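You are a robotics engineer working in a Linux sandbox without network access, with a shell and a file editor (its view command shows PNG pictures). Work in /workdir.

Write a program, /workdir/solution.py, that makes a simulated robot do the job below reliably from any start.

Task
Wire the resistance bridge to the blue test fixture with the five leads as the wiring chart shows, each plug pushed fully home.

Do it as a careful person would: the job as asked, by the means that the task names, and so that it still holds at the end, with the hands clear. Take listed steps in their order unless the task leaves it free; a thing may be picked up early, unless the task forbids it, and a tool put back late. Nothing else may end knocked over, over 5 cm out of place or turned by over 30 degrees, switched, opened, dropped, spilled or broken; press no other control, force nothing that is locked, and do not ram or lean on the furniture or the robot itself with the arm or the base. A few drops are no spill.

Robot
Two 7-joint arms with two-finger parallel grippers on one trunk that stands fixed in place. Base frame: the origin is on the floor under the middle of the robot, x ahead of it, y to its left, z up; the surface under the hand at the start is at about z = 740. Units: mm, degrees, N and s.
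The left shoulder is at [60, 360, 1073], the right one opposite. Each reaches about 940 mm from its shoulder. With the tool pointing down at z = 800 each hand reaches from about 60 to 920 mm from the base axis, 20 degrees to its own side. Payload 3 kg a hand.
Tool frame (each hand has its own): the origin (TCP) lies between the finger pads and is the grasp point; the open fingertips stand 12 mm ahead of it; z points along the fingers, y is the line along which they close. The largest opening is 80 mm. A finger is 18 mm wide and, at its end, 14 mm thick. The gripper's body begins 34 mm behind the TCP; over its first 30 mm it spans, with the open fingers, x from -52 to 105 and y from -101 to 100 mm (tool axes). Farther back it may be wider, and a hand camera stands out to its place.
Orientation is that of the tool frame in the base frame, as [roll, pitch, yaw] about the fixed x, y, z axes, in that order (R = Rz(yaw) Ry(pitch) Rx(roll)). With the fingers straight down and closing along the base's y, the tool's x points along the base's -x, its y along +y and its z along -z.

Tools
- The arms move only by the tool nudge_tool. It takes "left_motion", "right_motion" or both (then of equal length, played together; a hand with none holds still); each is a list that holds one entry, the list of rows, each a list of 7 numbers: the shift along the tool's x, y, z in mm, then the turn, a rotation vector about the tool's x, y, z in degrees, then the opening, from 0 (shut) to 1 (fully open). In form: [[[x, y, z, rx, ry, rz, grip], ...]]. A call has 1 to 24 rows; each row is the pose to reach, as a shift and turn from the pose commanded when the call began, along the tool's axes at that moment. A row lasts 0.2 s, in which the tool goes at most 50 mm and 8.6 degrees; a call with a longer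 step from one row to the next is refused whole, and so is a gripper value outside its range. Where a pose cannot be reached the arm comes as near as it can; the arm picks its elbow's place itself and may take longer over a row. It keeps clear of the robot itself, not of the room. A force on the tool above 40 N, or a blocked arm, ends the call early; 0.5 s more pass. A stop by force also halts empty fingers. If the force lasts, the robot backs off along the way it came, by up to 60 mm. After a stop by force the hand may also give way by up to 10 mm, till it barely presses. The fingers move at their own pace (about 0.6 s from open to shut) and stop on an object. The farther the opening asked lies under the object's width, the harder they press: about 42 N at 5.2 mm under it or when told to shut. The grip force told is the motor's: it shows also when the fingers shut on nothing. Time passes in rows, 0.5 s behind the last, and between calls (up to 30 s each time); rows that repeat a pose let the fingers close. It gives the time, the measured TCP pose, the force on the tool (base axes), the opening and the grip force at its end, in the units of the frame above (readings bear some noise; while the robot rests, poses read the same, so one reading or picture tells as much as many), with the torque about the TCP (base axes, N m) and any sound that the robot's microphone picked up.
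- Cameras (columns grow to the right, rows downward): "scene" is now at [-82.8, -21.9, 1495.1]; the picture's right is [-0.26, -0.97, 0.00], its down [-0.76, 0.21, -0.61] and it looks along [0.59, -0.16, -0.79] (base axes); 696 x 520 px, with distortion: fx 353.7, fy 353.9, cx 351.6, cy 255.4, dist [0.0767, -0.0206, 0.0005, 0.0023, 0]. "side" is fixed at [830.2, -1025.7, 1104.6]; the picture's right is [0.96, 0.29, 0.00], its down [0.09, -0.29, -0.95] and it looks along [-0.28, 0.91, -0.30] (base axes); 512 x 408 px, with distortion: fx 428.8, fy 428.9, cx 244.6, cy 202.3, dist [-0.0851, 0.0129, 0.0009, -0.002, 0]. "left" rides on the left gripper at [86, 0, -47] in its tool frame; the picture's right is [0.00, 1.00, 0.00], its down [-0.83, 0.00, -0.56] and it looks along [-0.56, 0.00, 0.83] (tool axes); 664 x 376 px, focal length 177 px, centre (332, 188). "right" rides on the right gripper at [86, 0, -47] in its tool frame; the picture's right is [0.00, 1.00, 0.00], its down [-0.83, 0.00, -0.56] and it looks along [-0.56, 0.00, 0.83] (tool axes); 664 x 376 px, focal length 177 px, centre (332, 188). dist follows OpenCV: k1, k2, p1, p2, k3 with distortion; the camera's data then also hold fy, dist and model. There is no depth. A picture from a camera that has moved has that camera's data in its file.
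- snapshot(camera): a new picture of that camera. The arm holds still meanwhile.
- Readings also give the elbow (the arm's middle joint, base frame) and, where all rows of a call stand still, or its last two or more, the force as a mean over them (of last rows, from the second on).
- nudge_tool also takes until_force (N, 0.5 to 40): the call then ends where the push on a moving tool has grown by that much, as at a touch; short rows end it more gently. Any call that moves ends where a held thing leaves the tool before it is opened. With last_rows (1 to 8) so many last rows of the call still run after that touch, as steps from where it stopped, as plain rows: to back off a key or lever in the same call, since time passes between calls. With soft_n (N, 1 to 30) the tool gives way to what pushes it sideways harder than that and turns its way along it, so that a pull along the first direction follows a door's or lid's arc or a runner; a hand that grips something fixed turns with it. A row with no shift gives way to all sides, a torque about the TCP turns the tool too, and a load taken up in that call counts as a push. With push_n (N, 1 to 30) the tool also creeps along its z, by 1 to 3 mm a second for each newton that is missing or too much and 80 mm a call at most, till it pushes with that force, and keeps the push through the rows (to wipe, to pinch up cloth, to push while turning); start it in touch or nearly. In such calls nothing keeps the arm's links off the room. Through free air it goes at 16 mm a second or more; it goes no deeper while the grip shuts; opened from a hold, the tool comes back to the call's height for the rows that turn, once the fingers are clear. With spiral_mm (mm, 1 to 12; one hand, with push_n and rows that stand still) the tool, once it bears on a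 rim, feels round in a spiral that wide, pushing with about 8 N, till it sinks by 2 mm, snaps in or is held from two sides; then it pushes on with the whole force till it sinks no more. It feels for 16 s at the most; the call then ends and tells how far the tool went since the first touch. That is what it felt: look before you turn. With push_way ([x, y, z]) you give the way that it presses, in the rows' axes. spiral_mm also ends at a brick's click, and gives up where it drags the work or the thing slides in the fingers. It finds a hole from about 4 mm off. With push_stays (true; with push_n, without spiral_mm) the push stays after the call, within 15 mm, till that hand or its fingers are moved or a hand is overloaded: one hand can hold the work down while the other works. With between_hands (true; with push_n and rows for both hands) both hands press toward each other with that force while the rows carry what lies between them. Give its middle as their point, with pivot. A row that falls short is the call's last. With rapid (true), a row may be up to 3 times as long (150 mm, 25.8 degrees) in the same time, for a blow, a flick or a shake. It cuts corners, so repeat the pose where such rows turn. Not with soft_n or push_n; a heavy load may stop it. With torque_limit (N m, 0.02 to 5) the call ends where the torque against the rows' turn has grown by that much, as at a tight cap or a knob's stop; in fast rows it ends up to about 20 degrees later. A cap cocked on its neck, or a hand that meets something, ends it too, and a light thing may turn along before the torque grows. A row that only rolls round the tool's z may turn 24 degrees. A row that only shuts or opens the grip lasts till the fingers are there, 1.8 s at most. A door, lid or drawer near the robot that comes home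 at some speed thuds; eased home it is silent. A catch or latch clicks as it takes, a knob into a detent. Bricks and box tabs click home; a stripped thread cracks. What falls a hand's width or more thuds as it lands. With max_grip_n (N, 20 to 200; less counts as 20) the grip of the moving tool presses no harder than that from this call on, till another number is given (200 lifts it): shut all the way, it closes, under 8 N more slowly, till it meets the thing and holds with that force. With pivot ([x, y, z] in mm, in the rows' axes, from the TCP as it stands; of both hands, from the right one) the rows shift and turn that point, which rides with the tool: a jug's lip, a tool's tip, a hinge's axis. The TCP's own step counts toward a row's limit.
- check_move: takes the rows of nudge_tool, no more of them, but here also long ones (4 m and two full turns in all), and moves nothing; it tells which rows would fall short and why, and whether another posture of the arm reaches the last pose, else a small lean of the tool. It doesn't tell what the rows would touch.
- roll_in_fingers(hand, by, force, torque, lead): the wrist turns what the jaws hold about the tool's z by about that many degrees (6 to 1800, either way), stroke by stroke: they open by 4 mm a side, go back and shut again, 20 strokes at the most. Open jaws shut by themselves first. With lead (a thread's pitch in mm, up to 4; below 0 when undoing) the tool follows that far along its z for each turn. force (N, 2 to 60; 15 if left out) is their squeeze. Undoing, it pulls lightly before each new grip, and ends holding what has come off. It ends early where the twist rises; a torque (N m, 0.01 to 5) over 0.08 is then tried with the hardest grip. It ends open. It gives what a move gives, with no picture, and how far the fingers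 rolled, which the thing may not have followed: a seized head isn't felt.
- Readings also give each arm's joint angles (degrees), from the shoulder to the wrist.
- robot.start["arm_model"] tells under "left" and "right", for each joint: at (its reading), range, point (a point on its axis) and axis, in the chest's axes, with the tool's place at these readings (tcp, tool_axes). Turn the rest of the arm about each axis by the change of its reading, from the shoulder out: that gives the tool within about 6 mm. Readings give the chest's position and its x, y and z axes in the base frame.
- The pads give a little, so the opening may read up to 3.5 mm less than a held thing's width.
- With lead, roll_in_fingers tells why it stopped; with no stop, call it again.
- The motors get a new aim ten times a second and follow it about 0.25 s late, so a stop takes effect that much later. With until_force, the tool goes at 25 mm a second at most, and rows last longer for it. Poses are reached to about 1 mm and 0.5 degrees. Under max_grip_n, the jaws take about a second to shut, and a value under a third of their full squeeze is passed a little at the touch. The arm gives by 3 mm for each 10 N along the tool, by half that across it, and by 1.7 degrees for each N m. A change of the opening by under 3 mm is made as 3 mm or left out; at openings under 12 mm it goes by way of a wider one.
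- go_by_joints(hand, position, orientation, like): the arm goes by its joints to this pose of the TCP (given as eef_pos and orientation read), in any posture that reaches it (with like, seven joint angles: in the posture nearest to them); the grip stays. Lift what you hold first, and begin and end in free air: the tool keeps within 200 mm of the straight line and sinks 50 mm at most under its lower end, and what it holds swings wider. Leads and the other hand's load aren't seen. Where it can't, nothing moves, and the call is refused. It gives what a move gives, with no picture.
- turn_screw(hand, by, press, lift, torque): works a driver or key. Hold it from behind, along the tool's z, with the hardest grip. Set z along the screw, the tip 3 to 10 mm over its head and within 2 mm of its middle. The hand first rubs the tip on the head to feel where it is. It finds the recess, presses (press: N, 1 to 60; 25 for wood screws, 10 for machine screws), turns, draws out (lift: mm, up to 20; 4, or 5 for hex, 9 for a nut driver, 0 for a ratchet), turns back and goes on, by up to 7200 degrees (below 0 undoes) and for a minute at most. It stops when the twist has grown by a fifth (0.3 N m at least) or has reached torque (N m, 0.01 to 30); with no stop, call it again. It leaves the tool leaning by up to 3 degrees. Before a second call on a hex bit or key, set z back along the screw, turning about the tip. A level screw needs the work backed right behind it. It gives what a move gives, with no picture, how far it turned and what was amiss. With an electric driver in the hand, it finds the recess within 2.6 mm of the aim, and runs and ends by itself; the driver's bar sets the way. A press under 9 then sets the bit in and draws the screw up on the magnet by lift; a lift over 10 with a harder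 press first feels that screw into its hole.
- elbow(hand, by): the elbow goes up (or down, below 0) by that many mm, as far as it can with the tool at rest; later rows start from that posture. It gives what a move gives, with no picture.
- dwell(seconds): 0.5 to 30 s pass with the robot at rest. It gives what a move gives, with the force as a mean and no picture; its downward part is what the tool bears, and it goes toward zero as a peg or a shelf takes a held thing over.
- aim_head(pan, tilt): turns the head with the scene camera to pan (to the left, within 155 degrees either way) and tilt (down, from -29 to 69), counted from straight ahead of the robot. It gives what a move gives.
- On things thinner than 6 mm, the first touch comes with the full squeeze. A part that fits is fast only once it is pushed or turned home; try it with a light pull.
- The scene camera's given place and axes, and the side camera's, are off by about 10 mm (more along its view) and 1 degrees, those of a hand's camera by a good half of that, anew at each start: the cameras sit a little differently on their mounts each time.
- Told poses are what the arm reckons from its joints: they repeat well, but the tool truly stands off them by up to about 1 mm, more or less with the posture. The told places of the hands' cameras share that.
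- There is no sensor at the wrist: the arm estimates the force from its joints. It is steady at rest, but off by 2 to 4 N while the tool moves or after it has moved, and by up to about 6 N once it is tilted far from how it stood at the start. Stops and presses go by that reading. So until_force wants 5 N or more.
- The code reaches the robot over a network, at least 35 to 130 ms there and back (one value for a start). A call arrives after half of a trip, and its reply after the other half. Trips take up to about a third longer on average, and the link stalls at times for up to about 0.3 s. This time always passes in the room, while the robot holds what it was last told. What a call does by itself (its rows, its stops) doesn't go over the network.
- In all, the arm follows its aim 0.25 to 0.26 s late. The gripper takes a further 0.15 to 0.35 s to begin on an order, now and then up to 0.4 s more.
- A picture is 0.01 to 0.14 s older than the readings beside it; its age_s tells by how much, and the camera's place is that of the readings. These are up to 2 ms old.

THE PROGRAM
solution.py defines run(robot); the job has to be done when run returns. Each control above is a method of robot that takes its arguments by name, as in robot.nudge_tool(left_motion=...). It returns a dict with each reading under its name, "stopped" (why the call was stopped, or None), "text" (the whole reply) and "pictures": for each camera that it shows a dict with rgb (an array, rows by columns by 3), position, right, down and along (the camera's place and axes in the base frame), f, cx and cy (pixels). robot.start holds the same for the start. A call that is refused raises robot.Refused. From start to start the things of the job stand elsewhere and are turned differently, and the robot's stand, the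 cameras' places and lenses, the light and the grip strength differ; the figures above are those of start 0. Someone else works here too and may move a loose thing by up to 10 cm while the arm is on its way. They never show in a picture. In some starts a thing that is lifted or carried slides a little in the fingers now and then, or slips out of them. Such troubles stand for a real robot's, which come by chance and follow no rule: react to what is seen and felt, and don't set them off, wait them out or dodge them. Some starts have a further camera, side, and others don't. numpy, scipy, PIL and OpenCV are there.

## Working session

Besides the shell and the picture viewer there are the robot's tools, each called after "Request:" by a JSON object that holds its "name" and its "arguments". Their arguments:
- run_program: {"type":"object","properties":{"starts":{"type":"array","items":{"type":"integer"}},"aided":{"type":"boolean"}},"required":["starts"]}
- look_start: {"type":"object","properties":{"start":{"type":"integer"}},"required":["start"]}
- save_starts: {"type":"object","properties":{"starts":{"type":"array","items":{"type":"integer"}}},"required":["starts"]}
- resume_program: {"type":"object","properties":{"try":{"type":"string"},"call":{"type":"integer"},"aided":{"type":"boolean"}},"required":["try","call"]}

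Start 0 reads:
time_s: 0.0
left_eef_pos: [630.8, -6.9, 1083.7]
left_orientation: [180.0, 0.0, 179.9]
left_ft_force: [0.0, 0.0, 0.0]
left_moment: [0.0, 0.0, 0.0]
left_width: 80.0
left_gripper_force: 0.0
left_joint angles: [28.2, 23.2, 5.6, 85.0, -2.3, 71.9, 34.0]
left_elbow: [232.1, 258.9, 1330.8]
right_eef_pos: [450.7, -334.1, 1086.6]
right_orientation: [179.9, -0.1, 180.0]
right_ft_force: [0.0, 0.0, 0.0]
right_moment: [0.0, 0.0, 0.0]
right_width: 80.0
right_gripper_force: 0.1
right_joint angles: [1.4, -28.2, 2.1, 144.6, 1.2, 63.7, 2.8]
right_elbow: [-17.0, -359.0, 1389.9]
chest position: [-0.0, -0.0, 1073.0]
chest axes: [[1.0, 0.0, 0.0], [0.0, 1.0, 0.0], [0.0, 0.0, 1.0]]
head pan, tilt: [-15.1, 52.3]
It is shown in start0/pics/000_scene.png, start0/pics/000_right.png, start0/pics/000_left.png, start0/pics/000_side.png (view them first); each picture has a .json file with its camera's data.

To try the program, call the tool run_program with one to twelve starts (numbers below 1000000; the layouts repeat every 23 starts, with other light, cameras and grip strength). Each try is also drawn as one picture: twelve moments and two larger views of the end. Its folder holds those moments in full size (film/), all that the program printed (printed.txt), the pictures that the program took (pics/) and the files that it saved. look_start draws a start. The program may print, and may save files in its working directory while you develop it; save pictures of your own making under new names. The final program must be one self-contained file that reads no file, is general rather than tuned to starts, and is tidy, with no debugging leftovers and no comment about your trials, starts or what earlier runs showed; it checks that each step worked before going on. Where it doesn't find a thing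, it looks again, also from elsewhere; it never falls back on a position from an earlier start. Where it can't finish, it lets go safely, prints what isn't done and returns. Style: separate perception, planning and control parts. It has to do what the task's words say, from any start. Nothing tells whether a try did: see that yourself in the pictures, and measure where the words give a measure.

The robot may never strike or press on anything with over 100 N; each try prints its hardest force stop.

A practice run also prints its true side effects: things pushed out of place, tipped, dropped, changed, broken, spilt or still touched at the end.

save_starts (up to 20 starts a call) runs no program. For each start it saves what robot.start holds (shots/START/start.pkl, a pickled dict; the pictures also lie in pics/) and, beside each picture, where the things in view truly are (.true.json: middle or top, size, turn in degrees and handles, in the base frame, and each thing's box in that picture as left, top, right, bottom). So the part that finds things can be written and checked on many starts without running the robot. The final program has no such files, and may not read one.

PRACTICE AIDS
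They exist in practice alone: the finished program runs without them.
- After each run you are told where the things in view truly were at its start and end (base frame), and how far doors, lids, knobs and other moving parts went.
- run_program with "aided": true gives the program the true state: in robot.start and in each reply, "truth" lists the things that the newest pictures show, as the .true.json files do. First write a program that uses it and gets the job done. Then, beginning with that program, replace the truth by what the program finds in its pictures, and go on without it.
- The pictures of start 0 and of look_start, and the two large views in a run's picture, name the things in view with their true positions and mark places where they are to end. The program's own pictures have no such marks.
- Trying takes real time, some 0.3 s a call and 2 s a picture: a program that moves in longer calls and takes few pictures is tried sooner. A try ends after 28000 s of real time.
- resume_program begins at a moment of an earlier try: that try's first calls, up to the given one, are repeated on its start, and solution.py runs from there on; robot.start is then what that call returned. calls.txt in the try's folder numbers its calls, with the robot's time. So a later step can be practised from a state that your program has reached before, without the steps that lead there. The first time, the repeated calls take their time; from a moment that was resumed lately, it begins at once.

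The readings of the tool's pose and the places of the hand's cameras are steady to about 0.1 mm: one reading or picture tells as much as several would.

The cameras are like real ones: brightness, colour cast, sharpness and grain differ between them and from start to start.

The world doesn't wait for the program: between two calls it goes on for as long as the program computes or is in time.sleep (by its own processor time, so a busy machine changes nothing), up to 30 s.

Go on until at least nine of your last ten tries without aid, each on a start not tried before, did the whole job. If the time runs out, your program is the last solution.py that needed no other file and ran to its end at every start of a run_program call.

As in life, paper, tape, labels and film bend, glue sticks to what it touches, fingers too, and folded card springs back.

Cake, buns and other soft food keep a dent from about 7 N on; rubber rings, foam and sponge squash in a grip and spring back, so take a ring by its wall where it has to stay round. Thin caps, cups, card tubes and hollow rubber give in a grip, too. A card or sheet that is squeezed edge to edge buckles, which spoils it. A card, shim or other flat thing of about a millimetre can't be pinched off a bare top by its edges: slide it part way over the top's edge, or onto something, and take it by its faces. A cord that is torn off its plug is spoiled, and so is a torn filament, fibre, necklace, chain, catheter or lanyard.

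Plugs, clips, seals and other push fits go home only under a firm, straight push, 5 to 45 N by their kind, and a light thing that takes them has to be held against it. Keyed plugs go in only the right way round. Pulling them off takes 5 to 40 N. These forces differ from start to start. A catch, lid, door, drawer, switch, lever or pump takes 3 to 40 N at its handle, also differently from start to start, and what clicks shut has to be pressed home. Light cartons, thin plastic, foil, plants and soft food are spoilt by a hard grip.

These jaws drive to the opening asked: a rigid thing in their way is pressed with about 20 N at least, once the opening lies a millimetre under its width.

```bash
cd /workdir; ls -laR . | head -50; cat start0/pics/*.json; nproc; free -g; python3 -c "import cv2, scipy, numpy; print(cv2.__version__, scipy.__version__, numpy.__version__)"
```

```text
.:
total 16
drwxr-xr-x  4 agent agent 4096 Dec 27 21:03 .
drwxr-xr-x 22 root  root  4096 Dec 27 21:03 ..
drwxr-xr-x  2 agent agent 4096 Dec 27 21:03 pics
drwxr-xr-x  3 agent agent 4096 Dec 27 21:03 start0

./pics:
total 8
drwxr-xr-x 2 agent agent 4096 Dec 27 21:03 .
drwxr-xr-x 4 agent agent 4096 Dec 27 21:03 ..

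./start0:
total 12
drwxr-xr-x 3 agent agent 4096 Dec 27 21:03 .
drwxr-xr-x 4 agent agent 4096 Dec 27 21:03 ..
drwxr-xr-x 2 agent agent 4096 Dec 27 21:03 pics

./start0/pics:
total 1496
drwxr-xr-x 2 agent agent   4096 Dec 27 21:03 .
drwxr-xr-x 3 agent agent   4096 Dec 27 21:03 ..
-rw-r--r-- 1 agent agent    194 Jan  1  1970 000_left.json
-rw-r--r-- 1 agent agent 355446 Jan  1  1970 000_left.png
-rw-r--r-- 1 agent agent    190 Jan  1  1970 000_right.json
-rw-r--r-- 1 agent agent 376205 Jan  1  1970 000_right.png
-rw-r--r-- 1 agent agent    272 Jan  1  1970 000_scene.json
-rw-r--r-- 1 agent agent 464292 Jan  1  1970 000_scene.png
-rw-r--r-- 1 agent agent    275 Jan  1  1970 000_side.json
-rw-r--r-- 1 agent agent 305863 Jan  1  1970 000_side.png
{"position": [546.6, -7.1, 1131.0], "right": [0.0013, 1.0, -0.0007], "down": [0.8267, -0.0006, 0.5626], "along": [0.5626, -0.0014, -0.8267], "f": 177.2, "cx": 332.0, "cy": 188.0, "age_s": 0.096}{"position": [365.4, -333.2, 1134.6], "right": [0.0, 1.0, 0.0017], "down": [0.8277, -0.001, 0.5612], "along": [0.5612, 0.0014, -0.8277], "f": 177.2, "cx": 332.0, "cy": 188.0, "age_s": 0.111}{"position": [-82.8, -21.9, 1495.1], "right": [-0.2604, -0.9655, 0.0], "down": [-0.764, 0.2061, -0.6114], "along": [0.5903, -0.1592, -0.7913], "f": 353.7, "cx": 351.6, "cy": 255.4, "fy": 353.9, "dist": [0.0767, -0.0206, 0.0005, 0.0023, 0], "model": "radial", "age_s": 0.1}{"position": [830.2, -1025.7, 1104.6], "right": [0.9557, 0.2943, 0.0], "down": [0.0897, -0.2914, -0.9524], "along": [-0.2803, 0.9102, -0.3049], "f": 428.8, "cx": 244.6, "cy": 202.3, "fy": 428.9, "dist": [-0.0851, 0.0129, 0.0009, -0.002, 0], "model": "radial", "age_s": 0.107}2
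               total        used        free      shared  buff/cache   available
Mem:               3           0           3           0           0           3
Swap:              0           0           0
4.12.0 1.16.1 2.3.5
```

View /workdir/start0/pics/000_scene.png

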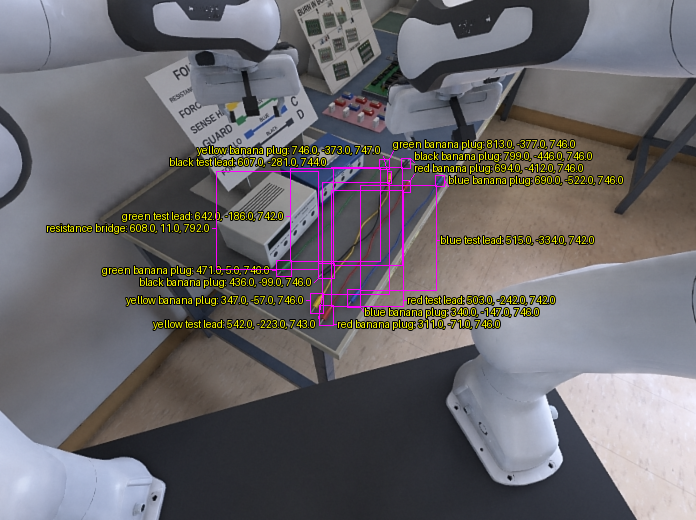

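View /workdir/start0/pics/000_right.png

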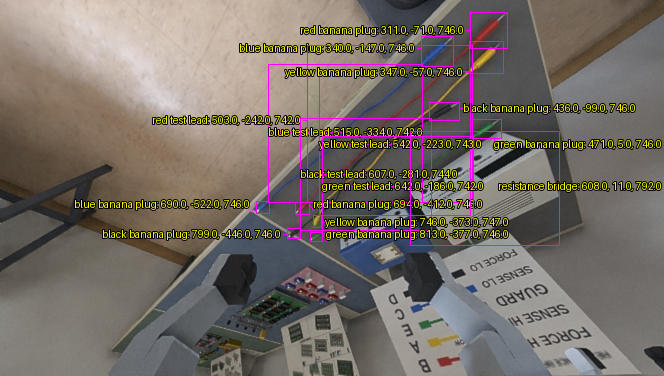

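View /workdir/start0/pics/000_left.png

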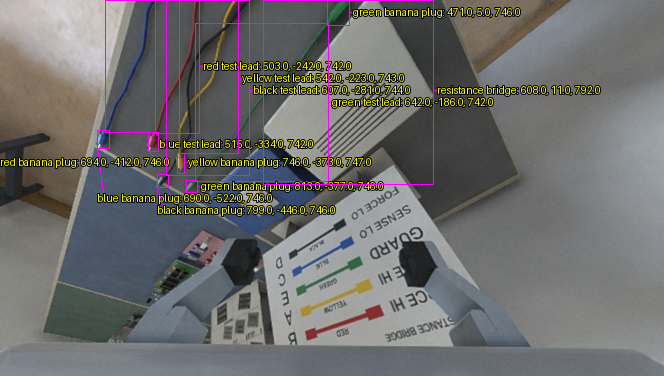

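View /workdir/start0/pics/000_side.png

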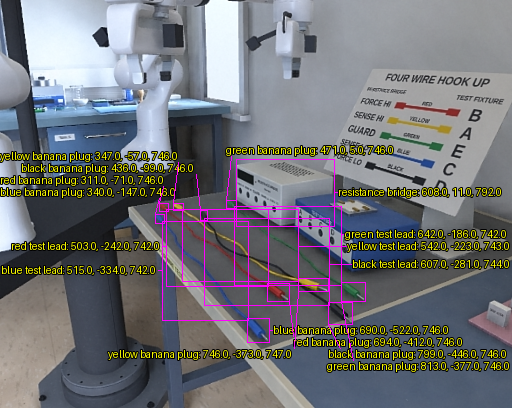

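Request:
{"name": "save_starts", "arguments": {"starts": [0,1,2,3,4,5,6,7,8,9,10,11,12,13,14,15,16,17,18,19]}}

```text
shots/0: start.pkl, pics/000_scene.true.json, pics/000_right.true.json, pics/000_left.true.json, pics/000_side.true.json
shots/1: start.pkl, pics/000_scene.true.json, pics/000_right.true.json, pics/000_left.true.json, pics/000_side.true.json
shots/2: start.pkl, pics/000_scene.true.json, pics/000_right.true.json, pics/000_left.true.json, pics/000_side.true.json
shots/3: start.pkl, pics/000_scene.true.json, pics/000_right.true.json, pics/000_left.true.json, pics/000_side.true.json
shots/4: start.pkl, pics/000_scene.true.json, pics/000_right.true.json, pics/000_left.true.json, pics/000_side.true.json
shots/5: start.pkl, pics/000_scene.true.json, pics/000_right.true.json, pics/000_left.true.json, pics/000_side.true.json
shots/6: start.pkl, pics/000_scene.true.json, pics/000_right.true.json, pics/000_left.true.json, pics/000_side.true.json
shots/7: start.pkl, pics/000_scene.true.json, pics/000_right.true.json, pics/000_left.true.json, pics/000_side.true.json
shots/8: start.pkl, pics/000_scene.true.json, pics/000_right.true.json, pics/000_left.true.json, pics/000_side.true.json
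shots/9: start.pkl, pics/000_scene.true.json, pics/000_right.true.json, pics/000_left.true.json, pics/000_side.true.json
shots/10: start.pkl, pics/000_scene.true.json, pics/000_right.true.json, pics/000_left.true.json, pics/000_side.true.json
shots/11: start.pkl, pics/000_scene.true.json, pics/000_right.true.json, pics/000_left.true.json, pics/000_side.true.json
shots/12: start.pkl, pics/000_scene.true.json, pics/000_right.true.json, pics/000_left.true.json, pics/000_side.true.json
shots/13: start.pkl, pics/000_scene.true.json, pics/000_right.true.json, pics/000_left.true.json, pics/000_side.true.json
shots/14: start.pkl, pics/000_scene.true.json, pics/000_right.true.json, pics/000_left.true.json, pics/000_side.true.json
shots/15: start.pkl, pics/000_scene.true.json, pics/000_right.true.json, pics/000_left.true.json, pics/000_side.true.json
shots/16: start.pkl, pics/000_scene.true.json, pics/000_right.true.json, pics/000_left.true.json, pics/000_side.true.json
shots/17: start.pkl, pics/000_scene.true.json, pics/000_right.true.json, pics/000_left.true.json, pics/000_side.true.json
shots/18: start.pkl, pics/000_scene.true.json, pics/000_right.true.json, pics/000_left.true.json, pics/000_side.true.json
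shots/19: start.pkl, pics/000_scene.true.json, pics/000_right.true.json, pics/000_left.true.json, pics/000_side.true.json
```

Request:
{"name": "save_starts", "arguments": {"starts": [20,21,22,23,24,25]}}

```text
shots/20: start.pkl, pics/000_scene.true.json, pics/000_right.true.json, pics/000_left.true.json, pics/000_side.true.json
shots/21: start.pkl, pics/000_scene.true.json, pics/000_right.true.json, pics/000_left.true.json, pics/000_side.true.json
shots/22: start.pkl, pics/000_scene.true.json, pics/000_right.true.json, pics/000_left.true.json, pics/000_side.true.json
shots/23: start.pkl, pics/000_scene.true.json, pics/000_right.true.json, pics/000_left.true.json, pics/000_side.true.json
shots/24: start.pkl, pics/000_scene.true.json, pics/000_right.true.json, pics/000_left.true.json, pics/000_side.true.json
shots/25: start.pkl, pics/000_scene.true.json, pics/000_right.true.json, pics/000_left.true.json, pics/000_side.true.json
```

```bash
cd /workdir; ls shots/0 shots/0/pics; cat shots/0/pics/000_scene.true.json; echo; cat shots/0/pics/000_side.true.json; echo; python3 -c "
import pickle,pprint
s=pickle.load(open('shots/0/start.pkl','rb'))
for k,v in s.items():
    if k=='pictures':
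        for c,p in v.items():
            print(c,{a:(b.shape if a=='rgb' else b) for a,b in p.items()})
    else: print(k,':',v)
"; pip list 2>/dev/null
```

```text
shots/0:
pics
start.pkl

shots/0/pics:
000_left.json
000_left.png
000_left.true.json
000_right.json
000_right.png
000_right.true.json
000_scene.json
000_scene.png
000_scene.true.json
000_side.json
000_side.png
000_side.true.json
{"time_s": 0.0, "things": [{"name": "blue test lead", "centre": [515.0, -334.0, 742.0], "corners": [[672.0, -503.0, 746.0], [672.0, -503.0, 746.0], [358.0, -166.0, 746.0], [358.0, -166.0, 746.0]], "top_z": 746.0, "box": [360, 185, 436, 290]}, {"name": "blue banana plug", "centre": [340.0, -147.0, 746.0], "size": [13.0, 13.0, 57.0], "yaw": 43.0, "tilt": 90, "foot_top_z": [740.0, 753.0], "box": [347, 289, 360, 307]}, {"name": "blue banana plug", "centre": [690.0, -522.0, 746.0], "size": [13.0, 13.0, 57.0], "yaw": 43.0, "tilt": 90, "foot_top_z": [740.0, 753.0], "box": [435, 175, 444, 186]}, {"name": "red test lead", "centre": [503.0, -242.0, 742.0], "corners": [[331.0, -88.0, 746.0], [674.0, -395.0, 746.0], [674.0, -395.0, 746.0], [331.0, -88.0, 746.0]], "top_z": 746.0, "box": [331, 190, 403, 306]}, {"name": "red banana plug", "centre": [311.0, -71.0, 746.0], "size": [13.0, 13.0, 57.0], "yaw": 48.0, "tilt": 90, "foot_top_z": [740.0, 753.0], "box": [319, 305, 333, 325]}, {"name": "red banana plug", "centre": [694.0, -412.0, 746.0], "size": [13.0, 13.0, 57.0], "yaw": 48.0, "tilt": 90, "foot_top_z": [740.0, 753.0], "box": [402, 180, 410, 192]}, {"name": "black test lead", "centre": [607.0, -281.0, 744.0], "corners": [[450.0, -121.0, 746.0], [781.0, -426.0, 746.0], [781.0, -426.0, 746.0], [450.0, -121.0, 746.0]], "top_z": 746.0, "box": [333, 167, 402, 265]}, {"name": "black banana plug", "centre":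 [436.0, -99.0, 746.0], "size": [13.0, 13.0, 57.0], "yaw": 32.0, "tilt": 90, "foot_top_z": [738.0, 754.0], "box": [318, 263, 334, 278]}, {"name": "black banana plug", "centre": [799.0, -446.0, 746.0], "size": [13.0, 13.0, 57.0], "yaw": 41.0, "tilt": 90, "foot_top_z": [739.0, 754.0], "box": [401, 158, 410, 168]}, {"name": "yellow test lead", "centre": [542.0, -223.0, 743.0], "corners": [[367.0, -75.0, 746.0], [721.0, -363.0, 747.0], [721.0, -363.0, 747.0], [367.0, -75.0, 746.0]], "top_z": 747.0, "box": [322, 182, 389, 294]}, {"name": "yellow banana plug", "centre": [347.0, -57.0, 746.0], "size": [13.0, 13.0, 57.0], "yaw": 50.0, "tilt": 90, "foot_top_z": [740.0, 753.0], "box": [310, 293, 323, 313]}, {"name": "yellow banana plug", "centre": [746.0, -373.0, 747.0], "size": [13.0, 13.0, 57.0], "yaw": 67.0, "tilt": 89, "foot_top_z": [739.0, 754.0], "box": [387, 171, 391, 183]}, {"name": "green test lead", "centre": [642.0, -186.0, 742.0], "corners": [[795.0, -357.0, 746.0], [795.0, -357.0, 746.0], [489.0, -14.0, 746.0], [489.0, -14.0, 746.0]], "top_z": 746.0, "box": [290, 168, 380, 261]}, {"name": "green banana plug", "centre": [471.0, 5.0, 746.0], "size": [13.0, 13.0, 57.0], "yaw": 42.0, "tilt": 90, "foot_top_z": [740.0, 753.0], "box": [276, 260, 291, 276]}, {"name": "green banana plug", "centre": [813.0, -377.0, 746.0], "size": [13.0, 13.0, 57.0], "yaw": 42.0, "tilt": 90, "foot_top_z": [740.0, 753.0], "box": [379, 159, 389, 169]}, {"name": "resistance bridge", "centre": [608.0, 11.0, 792.0], "size": [225.0, 150.0, 105.0], "yaw": -45.0, "tilt": 0, "foot_top_z": [740.0, 845.0], "box": [216, 171, 318, 269]}]}
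{"time_s": 0.0, "things": [{"name": "blue test lead", "centre": [515.0, -334.0, 742.0], "corners": [[672.0, -503.0, 746.0], [672.0, -503.0, 746.0], [358.0, -166.0, 746.0], [358.0, -166.0, 746.0]], "top_z": 746.0, "box": [162, 221, 248, 320]}, {"name": "blue banana plug", "centre": [340.0, -147.0, 746.0], "size": [13.0, 13.0, 57.0], "yaw": 43.0, "tilt": 90, "foot_top_z": [740.0, 753.0], "box": [155, 214, 164, 223]}, {"name": "blue banana plug", "centre": [690.0, -522.0, 746.0], "size": [13.0, 13.0, 57.0], "yaw": 43.0, "tilt": 90, "foot_top_z": [740.0, 753.0], "box": [247, 318, 269, 342]}, {"name": "red test lead", "centre": [503.0, -242.0, 742.0], "corners": [[331.0, -88.0, 746.0], [674.0, -395.0, 746.0], [674.0, -395.0, 746.0], [331.0, -88.0, 746.0]], "top_z": 746.0, "box": [166, 209, 268, 286]}, {"name": "red banana plug", "centre": [311.0, -71.0, 746.0], "size": [13.0, 13.0, 57.0], "yaw": 48.0, "tilt": 90, "foot_top_z": [740.0, 753.0], "box": [159, 203, 168, 211]}, {"name": "red banana plug", "centre": [694.0, -412.0, 746.0], "size": [13.0, 13.0, 57.0], "yaw": 48.0, "tilt": 90, "foot_top_z": [740.0, 753.0], "box": [267, 283, 289, 301]}, {"name": "black test lead", "centre": [607.0, -281.0, 744.0], "corners": [[450.0, -121.0, 746.0], [781.0, -426.0, 746.0], [781.0, -426.0, 746.0], [450.0, -121.0, 746.0]], "top_z": 746.0, "box": [204, 218, 329, 305]}, {"name": "black banana plug", "centre": [436.0, -99.0, 746.0], "size": [13.0, 13.0, 57.0], "yaw": 32.0, "tilt": 90, "foot_top_z": [738.0, 754.0], "box": [200, 210, 207, 220]}, {"name": "black banana plug", "centre": [799.0, -446.0, 746.0], "size": [13.0, 13.0, 57.0], "yaw": 41.0, "tilt": 90, "foot_top_z": [739.0, 754.0], "box": [328, 302, 352, 324]}, {"name": "yellow test lead", "centre": [542.0, -223.0, 743.0], "corners":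 [[367.0, -75.0, 746.0], [721.0, -363.0, 747.0], [721.0, -363.0, 747.0], [367.0, -75.0, 746.0]], "top_z": 747.0, "box": [182, 209, 298, 281]}, {"name": "yellow banana plug", "centre": [347.0, -57.0, 746.0], "size": [13.0, 13.0, 57.0], "yaw": 50.0, "tilt": 90, "foot_top_z": [740.0, 753.0], "box": [173, 203, 183, 210]}, {"name": "yellow banana plug", "centre": [746.0, -373.0, 747.0], "size": [13.0, 13.0, 57.0], "yaw": 67.0, "tilt": 89, "foot_top_z": [739.0, 754.0], "box": [298, 278, 328, 291]}, {"name": "green test lead", "centre": [642.0, -186.0, 742.0], "corners": [[795.0, -357.0, 746.0], [795.0, -357.0, 746.0], [489.0, -14.0, 746.0], [489.0, -14.0, 746.0]], "top_z": 746.0, "box": [234, 206, 341, 285]}, {"name": "green banana plug", "centre": [471.0, 5.0, 746.0], "size": [13.0, 13.0, 57.0], "yaw": 42.0, "tilt": 90, "foot_top_z": [740.0, 753.0], "box": [226, 200, 236, 208]}, {"name": "green banana plug", "centre": [813.0, -377.0, 746.0], "size": [13.0, 13.0, 57.0], "yaw": 42.0, "tilt": 90, "foot_top_z": [740.0, 753.0], "box": [341, 282, 365, 301]}, {"name": "resistance bridge", "centre": [608.0, 11.0, 792.0], "size": [225.0, 150.0, 105.0], "yaw": -45.0, "tilt": 0, "foot_top_z": [740.0, 845.0], "box": [236, 159, 334, 226]}]}
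stopped : None
text : time_s: 0.0
left_eef_pos: [630.8, -6.9, 1083.7]
left_orientation: [180.0, 0.0, 179.9]
left_ft_force: [0.0, 0.0, 0.0]
left_moment: [0.0, 0.0, 0.0]
left_width: 80.0
left_gripper_force: 0.0
left_joint angles: [28.2, 23.2, 5.6, 85.0, -2.3, 71.9, 34.0]
left_elbow: [232.1, 258.9, 1330.8]
right_eef_pos: [450.7, -334.1, 1086.6]
right_orientation: [179.9, -0.1, 180.0]
right_ft_force: [0.0, 0.0, 0.0]
right_moment: [0.0, 0.0, 0.0]
right_width: 80.0
right_gripper_force: 0.1
right_joint angles: [1.4, -28.2, 2.1, 144.6, 1.2, 63.7, 2.8]
right_elbow: [-17.0, -359.0, 1389.9]
chest position: [-0.0, -0.0, 1073.0]
chest axes: [[1.0, 0.0, 0.0], [0.0, 1.0, 0.0], [0.0, 0.0, 1.0]]
head pan, tilt: [-15.1, 52.3]
time_s : 0.0
left_eef_pos : [630.8, -6.9, 1083.7]
left_orientation : [180.0, 0.0, 179.9]
left_ft_force : [0.0, 0.0, 0.0]
left_moment : [0.0, 0.0, 0.0]
left_width : 80.0
left_gripper_force : 0.0
left_joint angles : [28.2, 23.2, 5.6, 85.0, -2.3, 71.9, 34.0]
left_elbow : [232.1, 258.9, 1330.8]
right_eef_pos : [450.7, -334.1, 1086.6]
right_orientation : [179.9, -0.1, 180.0]
right_ft_force : [0.0, 0.0, 0.0]
right_moment : [0.0, 0.0, 0.0]
right_width : 80.0
right_gripper_force : 0.1
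right_joint angles : [1.4, -28.2, 2.1, 144.6, 1.2, 63.7, 2.8]
right_elbow : [-17.0, -359.0, 1389.9]
chest position : [-0.0, -0.0, 1073.0]
chest axes : [[1.0, 0.0, 0.0], [0.0, 1.0, 0.0], [0.0, 0.0, 1.0]]
head pan, tilt : [-15.1, 52.3]
scene {'position': array([ -82.8,  -21.9, 1495.1]), 'right': array([-0.2604, -0.9655,  0.    ]), 'down': array([-0.764 ,  0.2061, -0.6114]), 'along': array([ 0.5903, -0.1592, -0.7913]), 'f': 353.7, 'cx': 351.6, 'cy': 255.4, 'fy': 353.9, 'dist': array([ 0.0767, -0.0206,  0.0005,  0.0023,  0.    ]), 'model': 'radial', 'age_s': 0.1, 'rgb': (520, 696, 3)}
right {'position': array([ 365.4, -333.2, 1134.6]), 'right': array([0.    , 1.    , 0.0017]), 'down': array([ 0.8277, -0.001 ,  0.5612]), 'along': array([ 0.5612,  0.0014, -0.8277]), 'f': 177.2, 'cx': 332.0, 'cy': 188.0, 'age_s': 0.111, 'rgb': (376, 664, 3)}
left {'position': array([ 546.6,   -7.1, 1131. ]), 'right': array([ 1.3e-03,  1.0e+00, -7.0e-04]), 'down': array([ 8.267e-01, -6.000e-04,  5.626e-01]), 'along': array([ 0.5626, -0.0014, -0.8267]), 'f': 177.2, 'cx': 332.0, 'cy': 188.0, 'age_s': 0.096, 'rgb': (376, 664, 3)}
side {'position': array([  830.2, -1025.7,  1104.6]), 'right': array([0.9557, 0.2943, 0.    ]), 'down': array([ 0.0897, -0.2914, -0.9524]), 'along': array([-0.2803,  0.9102, -0.3049]), 'f': 428.8, 'cx': 244.6, 'cy': 202.3, 'fy': 428.9, 'dist': array([-0.0851,  0.0129,  0.0009, -0.002 ,  0.    ]), 'model': 'radial', 'age_s': 0.107, 'rgb': (408, 512, 3)}
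arm_model : {'left': {'at': [28.21, 23.16, 5.57, 85.03, -2.28, 71.87, 33.99], 'range': [[-164.0, 164.0], [-99.0, 99.0], [-164.0, 164.0], [6.0, 174.0], [-164.0, 164.0], [-33.0, 179.0], [-209.0, 119.0]], 'point': [[60.0, 360.0, 0.0], [60.0, 360.0, 0.0], [169.5, 301.3, 290.5], [232.2, 258.5, 258.2], [557.7, 42.5, 217.4], [557.7, 42.5, 217.4], [630.7, -6.8, 110.5]], 'axis': [[0.0, 0.0, -1.0], [0.4727, 0.8812, 0.0], [-0.3465, 0.1859, -0.9194], [0.5492, 0.8348, -0.0382], [-0.7876, 0.5323, 0.3103], [0.5599, 0.8286, -0.0004], [-0.0005, 0.0008, 1.0]], 'slides': [False, False, False, False, False, False, False], 'tcp': [630.8, -6.9, 10.5], 'tool_axes': [[-1.0, 0.0011, -0.0005], [0.0011, 1.0, -0.0008], [0.0005, -0.0008, -1.0]]}, 'right': {'at': [1.42, -28.24, 2.15, 144.61, 1.25, 63.68, 2.76], 'range': [[-164.0, 164.0], [-99.0, 99.0], [-164.0, 164.0], [6.0, 174.0], [-164.0, 164.0], [-33.0, 179.0], [-209.0, 119.0]], 'point': [[60.0, -360.0, 0.0], [60.0, -360.0, 0.0], [-89.5, -363.7, 278.4], [-17.0, -358.8, 317.4], [363.2, -338.6, 220.7], [363.2, -338.6, 220.7], [450.9, -334.1, 113.6]], 'axis': [[0.0, 0.0, 1.0], [-0.0247, 0.9997, 0.0], [-0.4731, -0.0117, 0.8809], [-0.0577, 0.9982, -0.0177], [0.8948, 0.0438, -0.4443], [-0.0481, 0.9988, 0.0017], [-0.0012, 0.0017, -1.0]], 'slides': [False, False, False, False, False, False, False], 'tcp': [450.8, -334.0, 13.6], 'tool_axes': [[-1.0, 0.0, 0.0012], [0.0, 1.0, 0.0017], [-0.0012, 0.0017, -1.0]]}}
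```

```bash
cd /workdir; mkdir -p v; python3 -c "
import pickle,json,cv2,numpy as np
for n in range(26):
    s=pickle.load(open(f'shots/{n}/start.pkl','rb'))
    T={}
    import glob
    for f in glob.glob(f'shots/{n}/pics/*.true.json'):
        for t in json.load(open(f))['things']:
            T[(t['name'],tuple(t['centre']))]=t
    oth=[(t['name'],t['centre'],t.get('size'),t.get('yaw')) for t in T.values() if 'plug' not in t['name'] and 'lead' not in t['name']]
    print(n,list(s['pictures']),s['left_eef_pos'],s['right_eef_pos'],s['chest position'],s['head pan, tilt'],oth)
for g in range(0,24,6):
    ims=[cv2.imread(f'shots/{n}/pics/000_scene.png') for n in range(g,g+6)]
    print([i.shape for i in ims])
    ims=[cv2.resize(i,(696,520)) for i in ims]
    cv2.imwrite(f'v/sc{g}.png',np.vstack([np.hstack(ims[:3]),np.hstack(ims[3:])]))
"; python3 -m pip list 2>/dev/null; which gcc g++ cc clang; fc-list | head
```

```text
0 ['scene', 'right', 'left', 'side'] [630.8, -6.9, 1083.7] [450.7, -334.1, 1086.6] [-0.0, -0.0, 1073.0] [-15.1, 52.3] [('resistance bridge', [608.0, 11.0, 792.0], [225.0, 150.0, 105.0], -45.0)]
1 ['scene', 'right', 'left', 'side'] [645.4, 191.1, 1071.1] [449.0, -278.5, 1074.9] [0.1, 0.1, 1073.1] [-21.7, 50.2] [('resistance bridge', [679.0, 82.0, 792.0], [225.0, 150.0, 105.0], -45.0)]
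2 ['scene', 'right', 'left', 'side'] [546.3, 166.5, 1041.7] [627.2, -294.9, 1059.6] [0.0, 0.0, 1073.0] [-7.3, 51.7] [('resistance bridge', [643.0, 117.0, 792.0], [225.0, 150.0, 105.0], -45.0)]
3 ['scene', 'right', 'left', 'side'] [622.5, 170.3, 1133.8] [481.8, -216.6, 1049.8] [0.0, 0.1, 1073.1] [-3.6, 50.2] [('resistance bridge', [679.0, 153.0, 792.0], [225.0, 150.0, 105.0], -45.0)]
4 ['scene', 'right', 'left', 'side'] [656.4, 176.5, 1086.5] [606.8, -298.2, 1078.5] [0.1, -0.2, 1073.1] [-3.9, 52.0] [('resistance bridge', [608.0, 153.0, 792.0], [225.0, 150.0, 105.0], -45.0)]
5 ['scene', 'right', 'left', 'side'] [588.0, 161.5, 1072.2] [476.3, -302.4, 1133.3] [-0.0, 0.0, 1073.1] [-10.6, 47.6] [('resistance bridge', [679.0, 153.0, 792.0], [225.0, 150.0, 105.0], -45.0)]
6 ['scene', 'right', 'left', 'side'] [640.3, 254.1, 1133.8] [520.3, -158.8, 1125.9] [-0.0, 0.2, 1072.9] [3.3, 52.3] [('resistance bridge', [608.0, 223.0, 792.0], [225.0, 150.0, 105.0], -45.0)]
7 ['scene', 'right', 'left', 'side'] [408.7, 41.6, 1107.7] [520.7, -361.6, 1065.8] [0.0, 0.1, 1072.8] [-11.5, 51.7] [('resistance bridge', [608.0, 82.0, 792.0], [225.0, 150.0, 105.0], -45.0)]
8 ['scene', 'right', 'left', 'side'] [655.0, 191.6, 1077.1] [529.8, -313.6, 1114.5] [0.0, 0.1, 1073.0] [-6.6, 49.6] [('resistance bridge', [679.0, 82.0, 792.0], [225.0, 150.0, 105.0], -45.0)]
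9 ['scene', 'right', 'left', 'side'] [631.3, 123.0, 1119.2] [552.7, -383.6, 1115.1] [0.0, 0.2, 1073.1] [-7.7, 49.7] [('resistance bridge', [679.0, 82.0, 792.0], [225.0, 150.0, 105.0], -45.0)]
10 ['scene', 'right', 'left', 'side'] [406.7, 53.9, 1113.6] [471.4, -430.2, 1072.1] [-0.1, 0.0, 1073.1] [-14.9, 50.8] [('resistance bridge', [643.0, 47.0, 792.0], [225.0, 150.0, 105.0], -45.0)]
11 ['scene', 'right', 'left', 'side'] [585.9, 149.4, 1050.8] [550.3, -354.3, 1029.3] [-0.2, 0.1, 1073.1] [1.0, 49.3] [('resistance bridge', [679.0, 153.0, 792.0], [225.0, 150.0, 105.0], -45.0)]
12 ['scene', 'right', 'left', 'side'] [582.5, 244.0, 1077.3] [489.6, -205.4, 1073.9] [0.3, 0.0, 1073.2] [-3.8, 51.6] [('resistance bridge', [608.0, 153.0, 792.0], [225.0, 150.0, 105.0], -45.0)]
13 ['scene', 'right', 'left', 'side'] [560.0, 200.4, 1108.1] [489.8, -247.0, 1093.1] [0.1, 0.0, 1072.9] [-2.9, 52.7] [('resistance bridge', [608.0, 153.0, 792.0], [225.0, 150.0, 105.0], -45.0)]
14 ['scene', 'right', 'left', 'side'] [652.6, 124.4, 1039.6] [465.1, -416.4, 1125.8] [0.0, -0.1, 1072.9] [-16.5, 50.0] [('resistance bridge', [679.0, 11.0, 792.0], [225.0, 150.0, 105.0], -45.0)]
15 ['scene', 'right', 'left', 'side'] [619.3, 98.9, 1092.2] [463.1, -405.6, 1117.1] [-0.0, -0.1, 1072.9] [-6.7, 51.0] [('resistance bridge', [643.0, 47.0, 792.0], [225.0, 150.0, 105.0], -45.0)]
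16 ['scene', 'right', 'left', 'side'] [409.9, 30.7, 1108.6] [382.5, -346.5, 1108.5] [0.0, -0.2, 1073.0] [-15.4, 51.9] [('resistance bridge', [643.0, 47.0, 792.0], [225.0, 150.0, 105.0], -45.0)]
17 ['scene', 'right', 'left', 'side'] [614.1, 132.4, 1100.0] [427.5, -328.4, 1121.2] [-0.2, 0.1, 1072.9] [-9.8, 47.5] [('resistance bridge', [643.0, 47.0, 792.0], [225.0, 150.0, 105.0], -45.0)]
18 ['scene', 'right', 'left', 'side'] [673.4, 176.5, 1088.3] [560.4, -348.2, 1090.4] [-0.1, -0.0, 1073.1] [-7.4, 49.6] [('resistance bridge', [679.0, 82.0, 792.0], [225.0, 150.0, 105.0], -45.0)]
19 ['scene', 'right', 'left', 'side'] [552.2, 115.8, 1113.1] [583.7, -341.5, 1065.1] [-0.2, 0.1, 1072.9] [-12.5, 51.2] [('resistance bridge', [608.0, 82.0, 792.0], [225.0, 150.0, 105.0], -45.0)]
20 ['scene', 'right', 'left', 'side'] [333.1, 45.5, 1120.4] [538.4, -438.5, 1090.8] [-0.0, 0.1, 1073.0] [-10.5, 52.8] [('resistance bridge', [608.0, 82.0, 792.0], [225.0, 150.0, 105.0], -45.0)]
21 ['scene', 'right', 'left', 'side'] [635.4, 253.3, 1089.9] [597.1, -338.1, 1065.8] [-0.0, 0.1, 1073.0] [-8.4, 58.8] [('resistance bridge', [679.0, 153.0, 792.0], [225.0, 150.0, 105.0], -45.0)]
22 ['scene', 'right', 'left', 'side'] [668.8, 193.2, 1061.4] [512.0, -264.7, 1090.8] [-0.1, -0.1, 1073.1] [-5.7, 48.9] [('resistance bridge', [714.0, 117.0, 792.0], [225.0, 150.0, 105.0], -45.0)]
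23 ['scene', 'right', 'left', 'side'] [625.5, 19.2, 1130.6] [491.0, -495.7, 1133.1] [-0.0, 0.1, 1073.1] [-14.8, 52.5] [('resistance bridge', [608.0, 11.0, 792.0], [225.0, 150.0, 105.0], -45.0)]
24 ['scene', 'right', 'left', 'side'] [642.7, 101.6, 1075.7] [429.7, -309.4, 1111.4] [-0.1, -0.0, 1073.0] [-8.9, 47.9] [('resistance bridge', [679.0, 82.0, 792.0], [225.0, 150.0, 105.0], -45.0)]
25 ['scene', 'right', 'left', 'side'] [627.6, 189.1, 1068.2] [453.0, -318.7, 1029.0] [0.0, 0.0, 1072.8] [-8.5, 51.5] [('resistance bridge', [643.0, 117.0, 792.0], [225.0, 150.0, 105.0], -45.0)]
[(520, 696, 3), (520, 696, 3), (520, 696, 3), (520, 696, 3), (520, 696, 3), (520, 696, 3)]
[(520, 696, 3), (520, 696, 3), (520, 696, 3), (520, 696, 3), (520, 696, 3), (520, 696, 3)]
[(520, 696, 3), (520, 696, 3), (520, 696, 3), (520, 696, 3), (520, 696, 3), (520, 696, 3)]
[(520, 696, 3), (520, 696, 3), (520, 696, 3), (520, 696, 3), (520, 696, 3), (520, 696, 3)]which: no gcc in (/usr/local/sbin:/usr/local/bin:/usr/sbin:/usr/bin:/sbin:/bin)
which: no g++ in (/usr/local/sbin:/usr/local/bin:/usr/sbin:/usr/bin:/sbin:/bin)
which: no cc in (/usr/local/sbin:/usr/local/bin:/usr/sbin:/usr/bin:/sbin:/bin)
which: no clang in (/usr/local/sbin:/usr/local/bin:/usr/sbin:/usr/bin:/sbin:/bin)
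bash: fc-list: command not found
```

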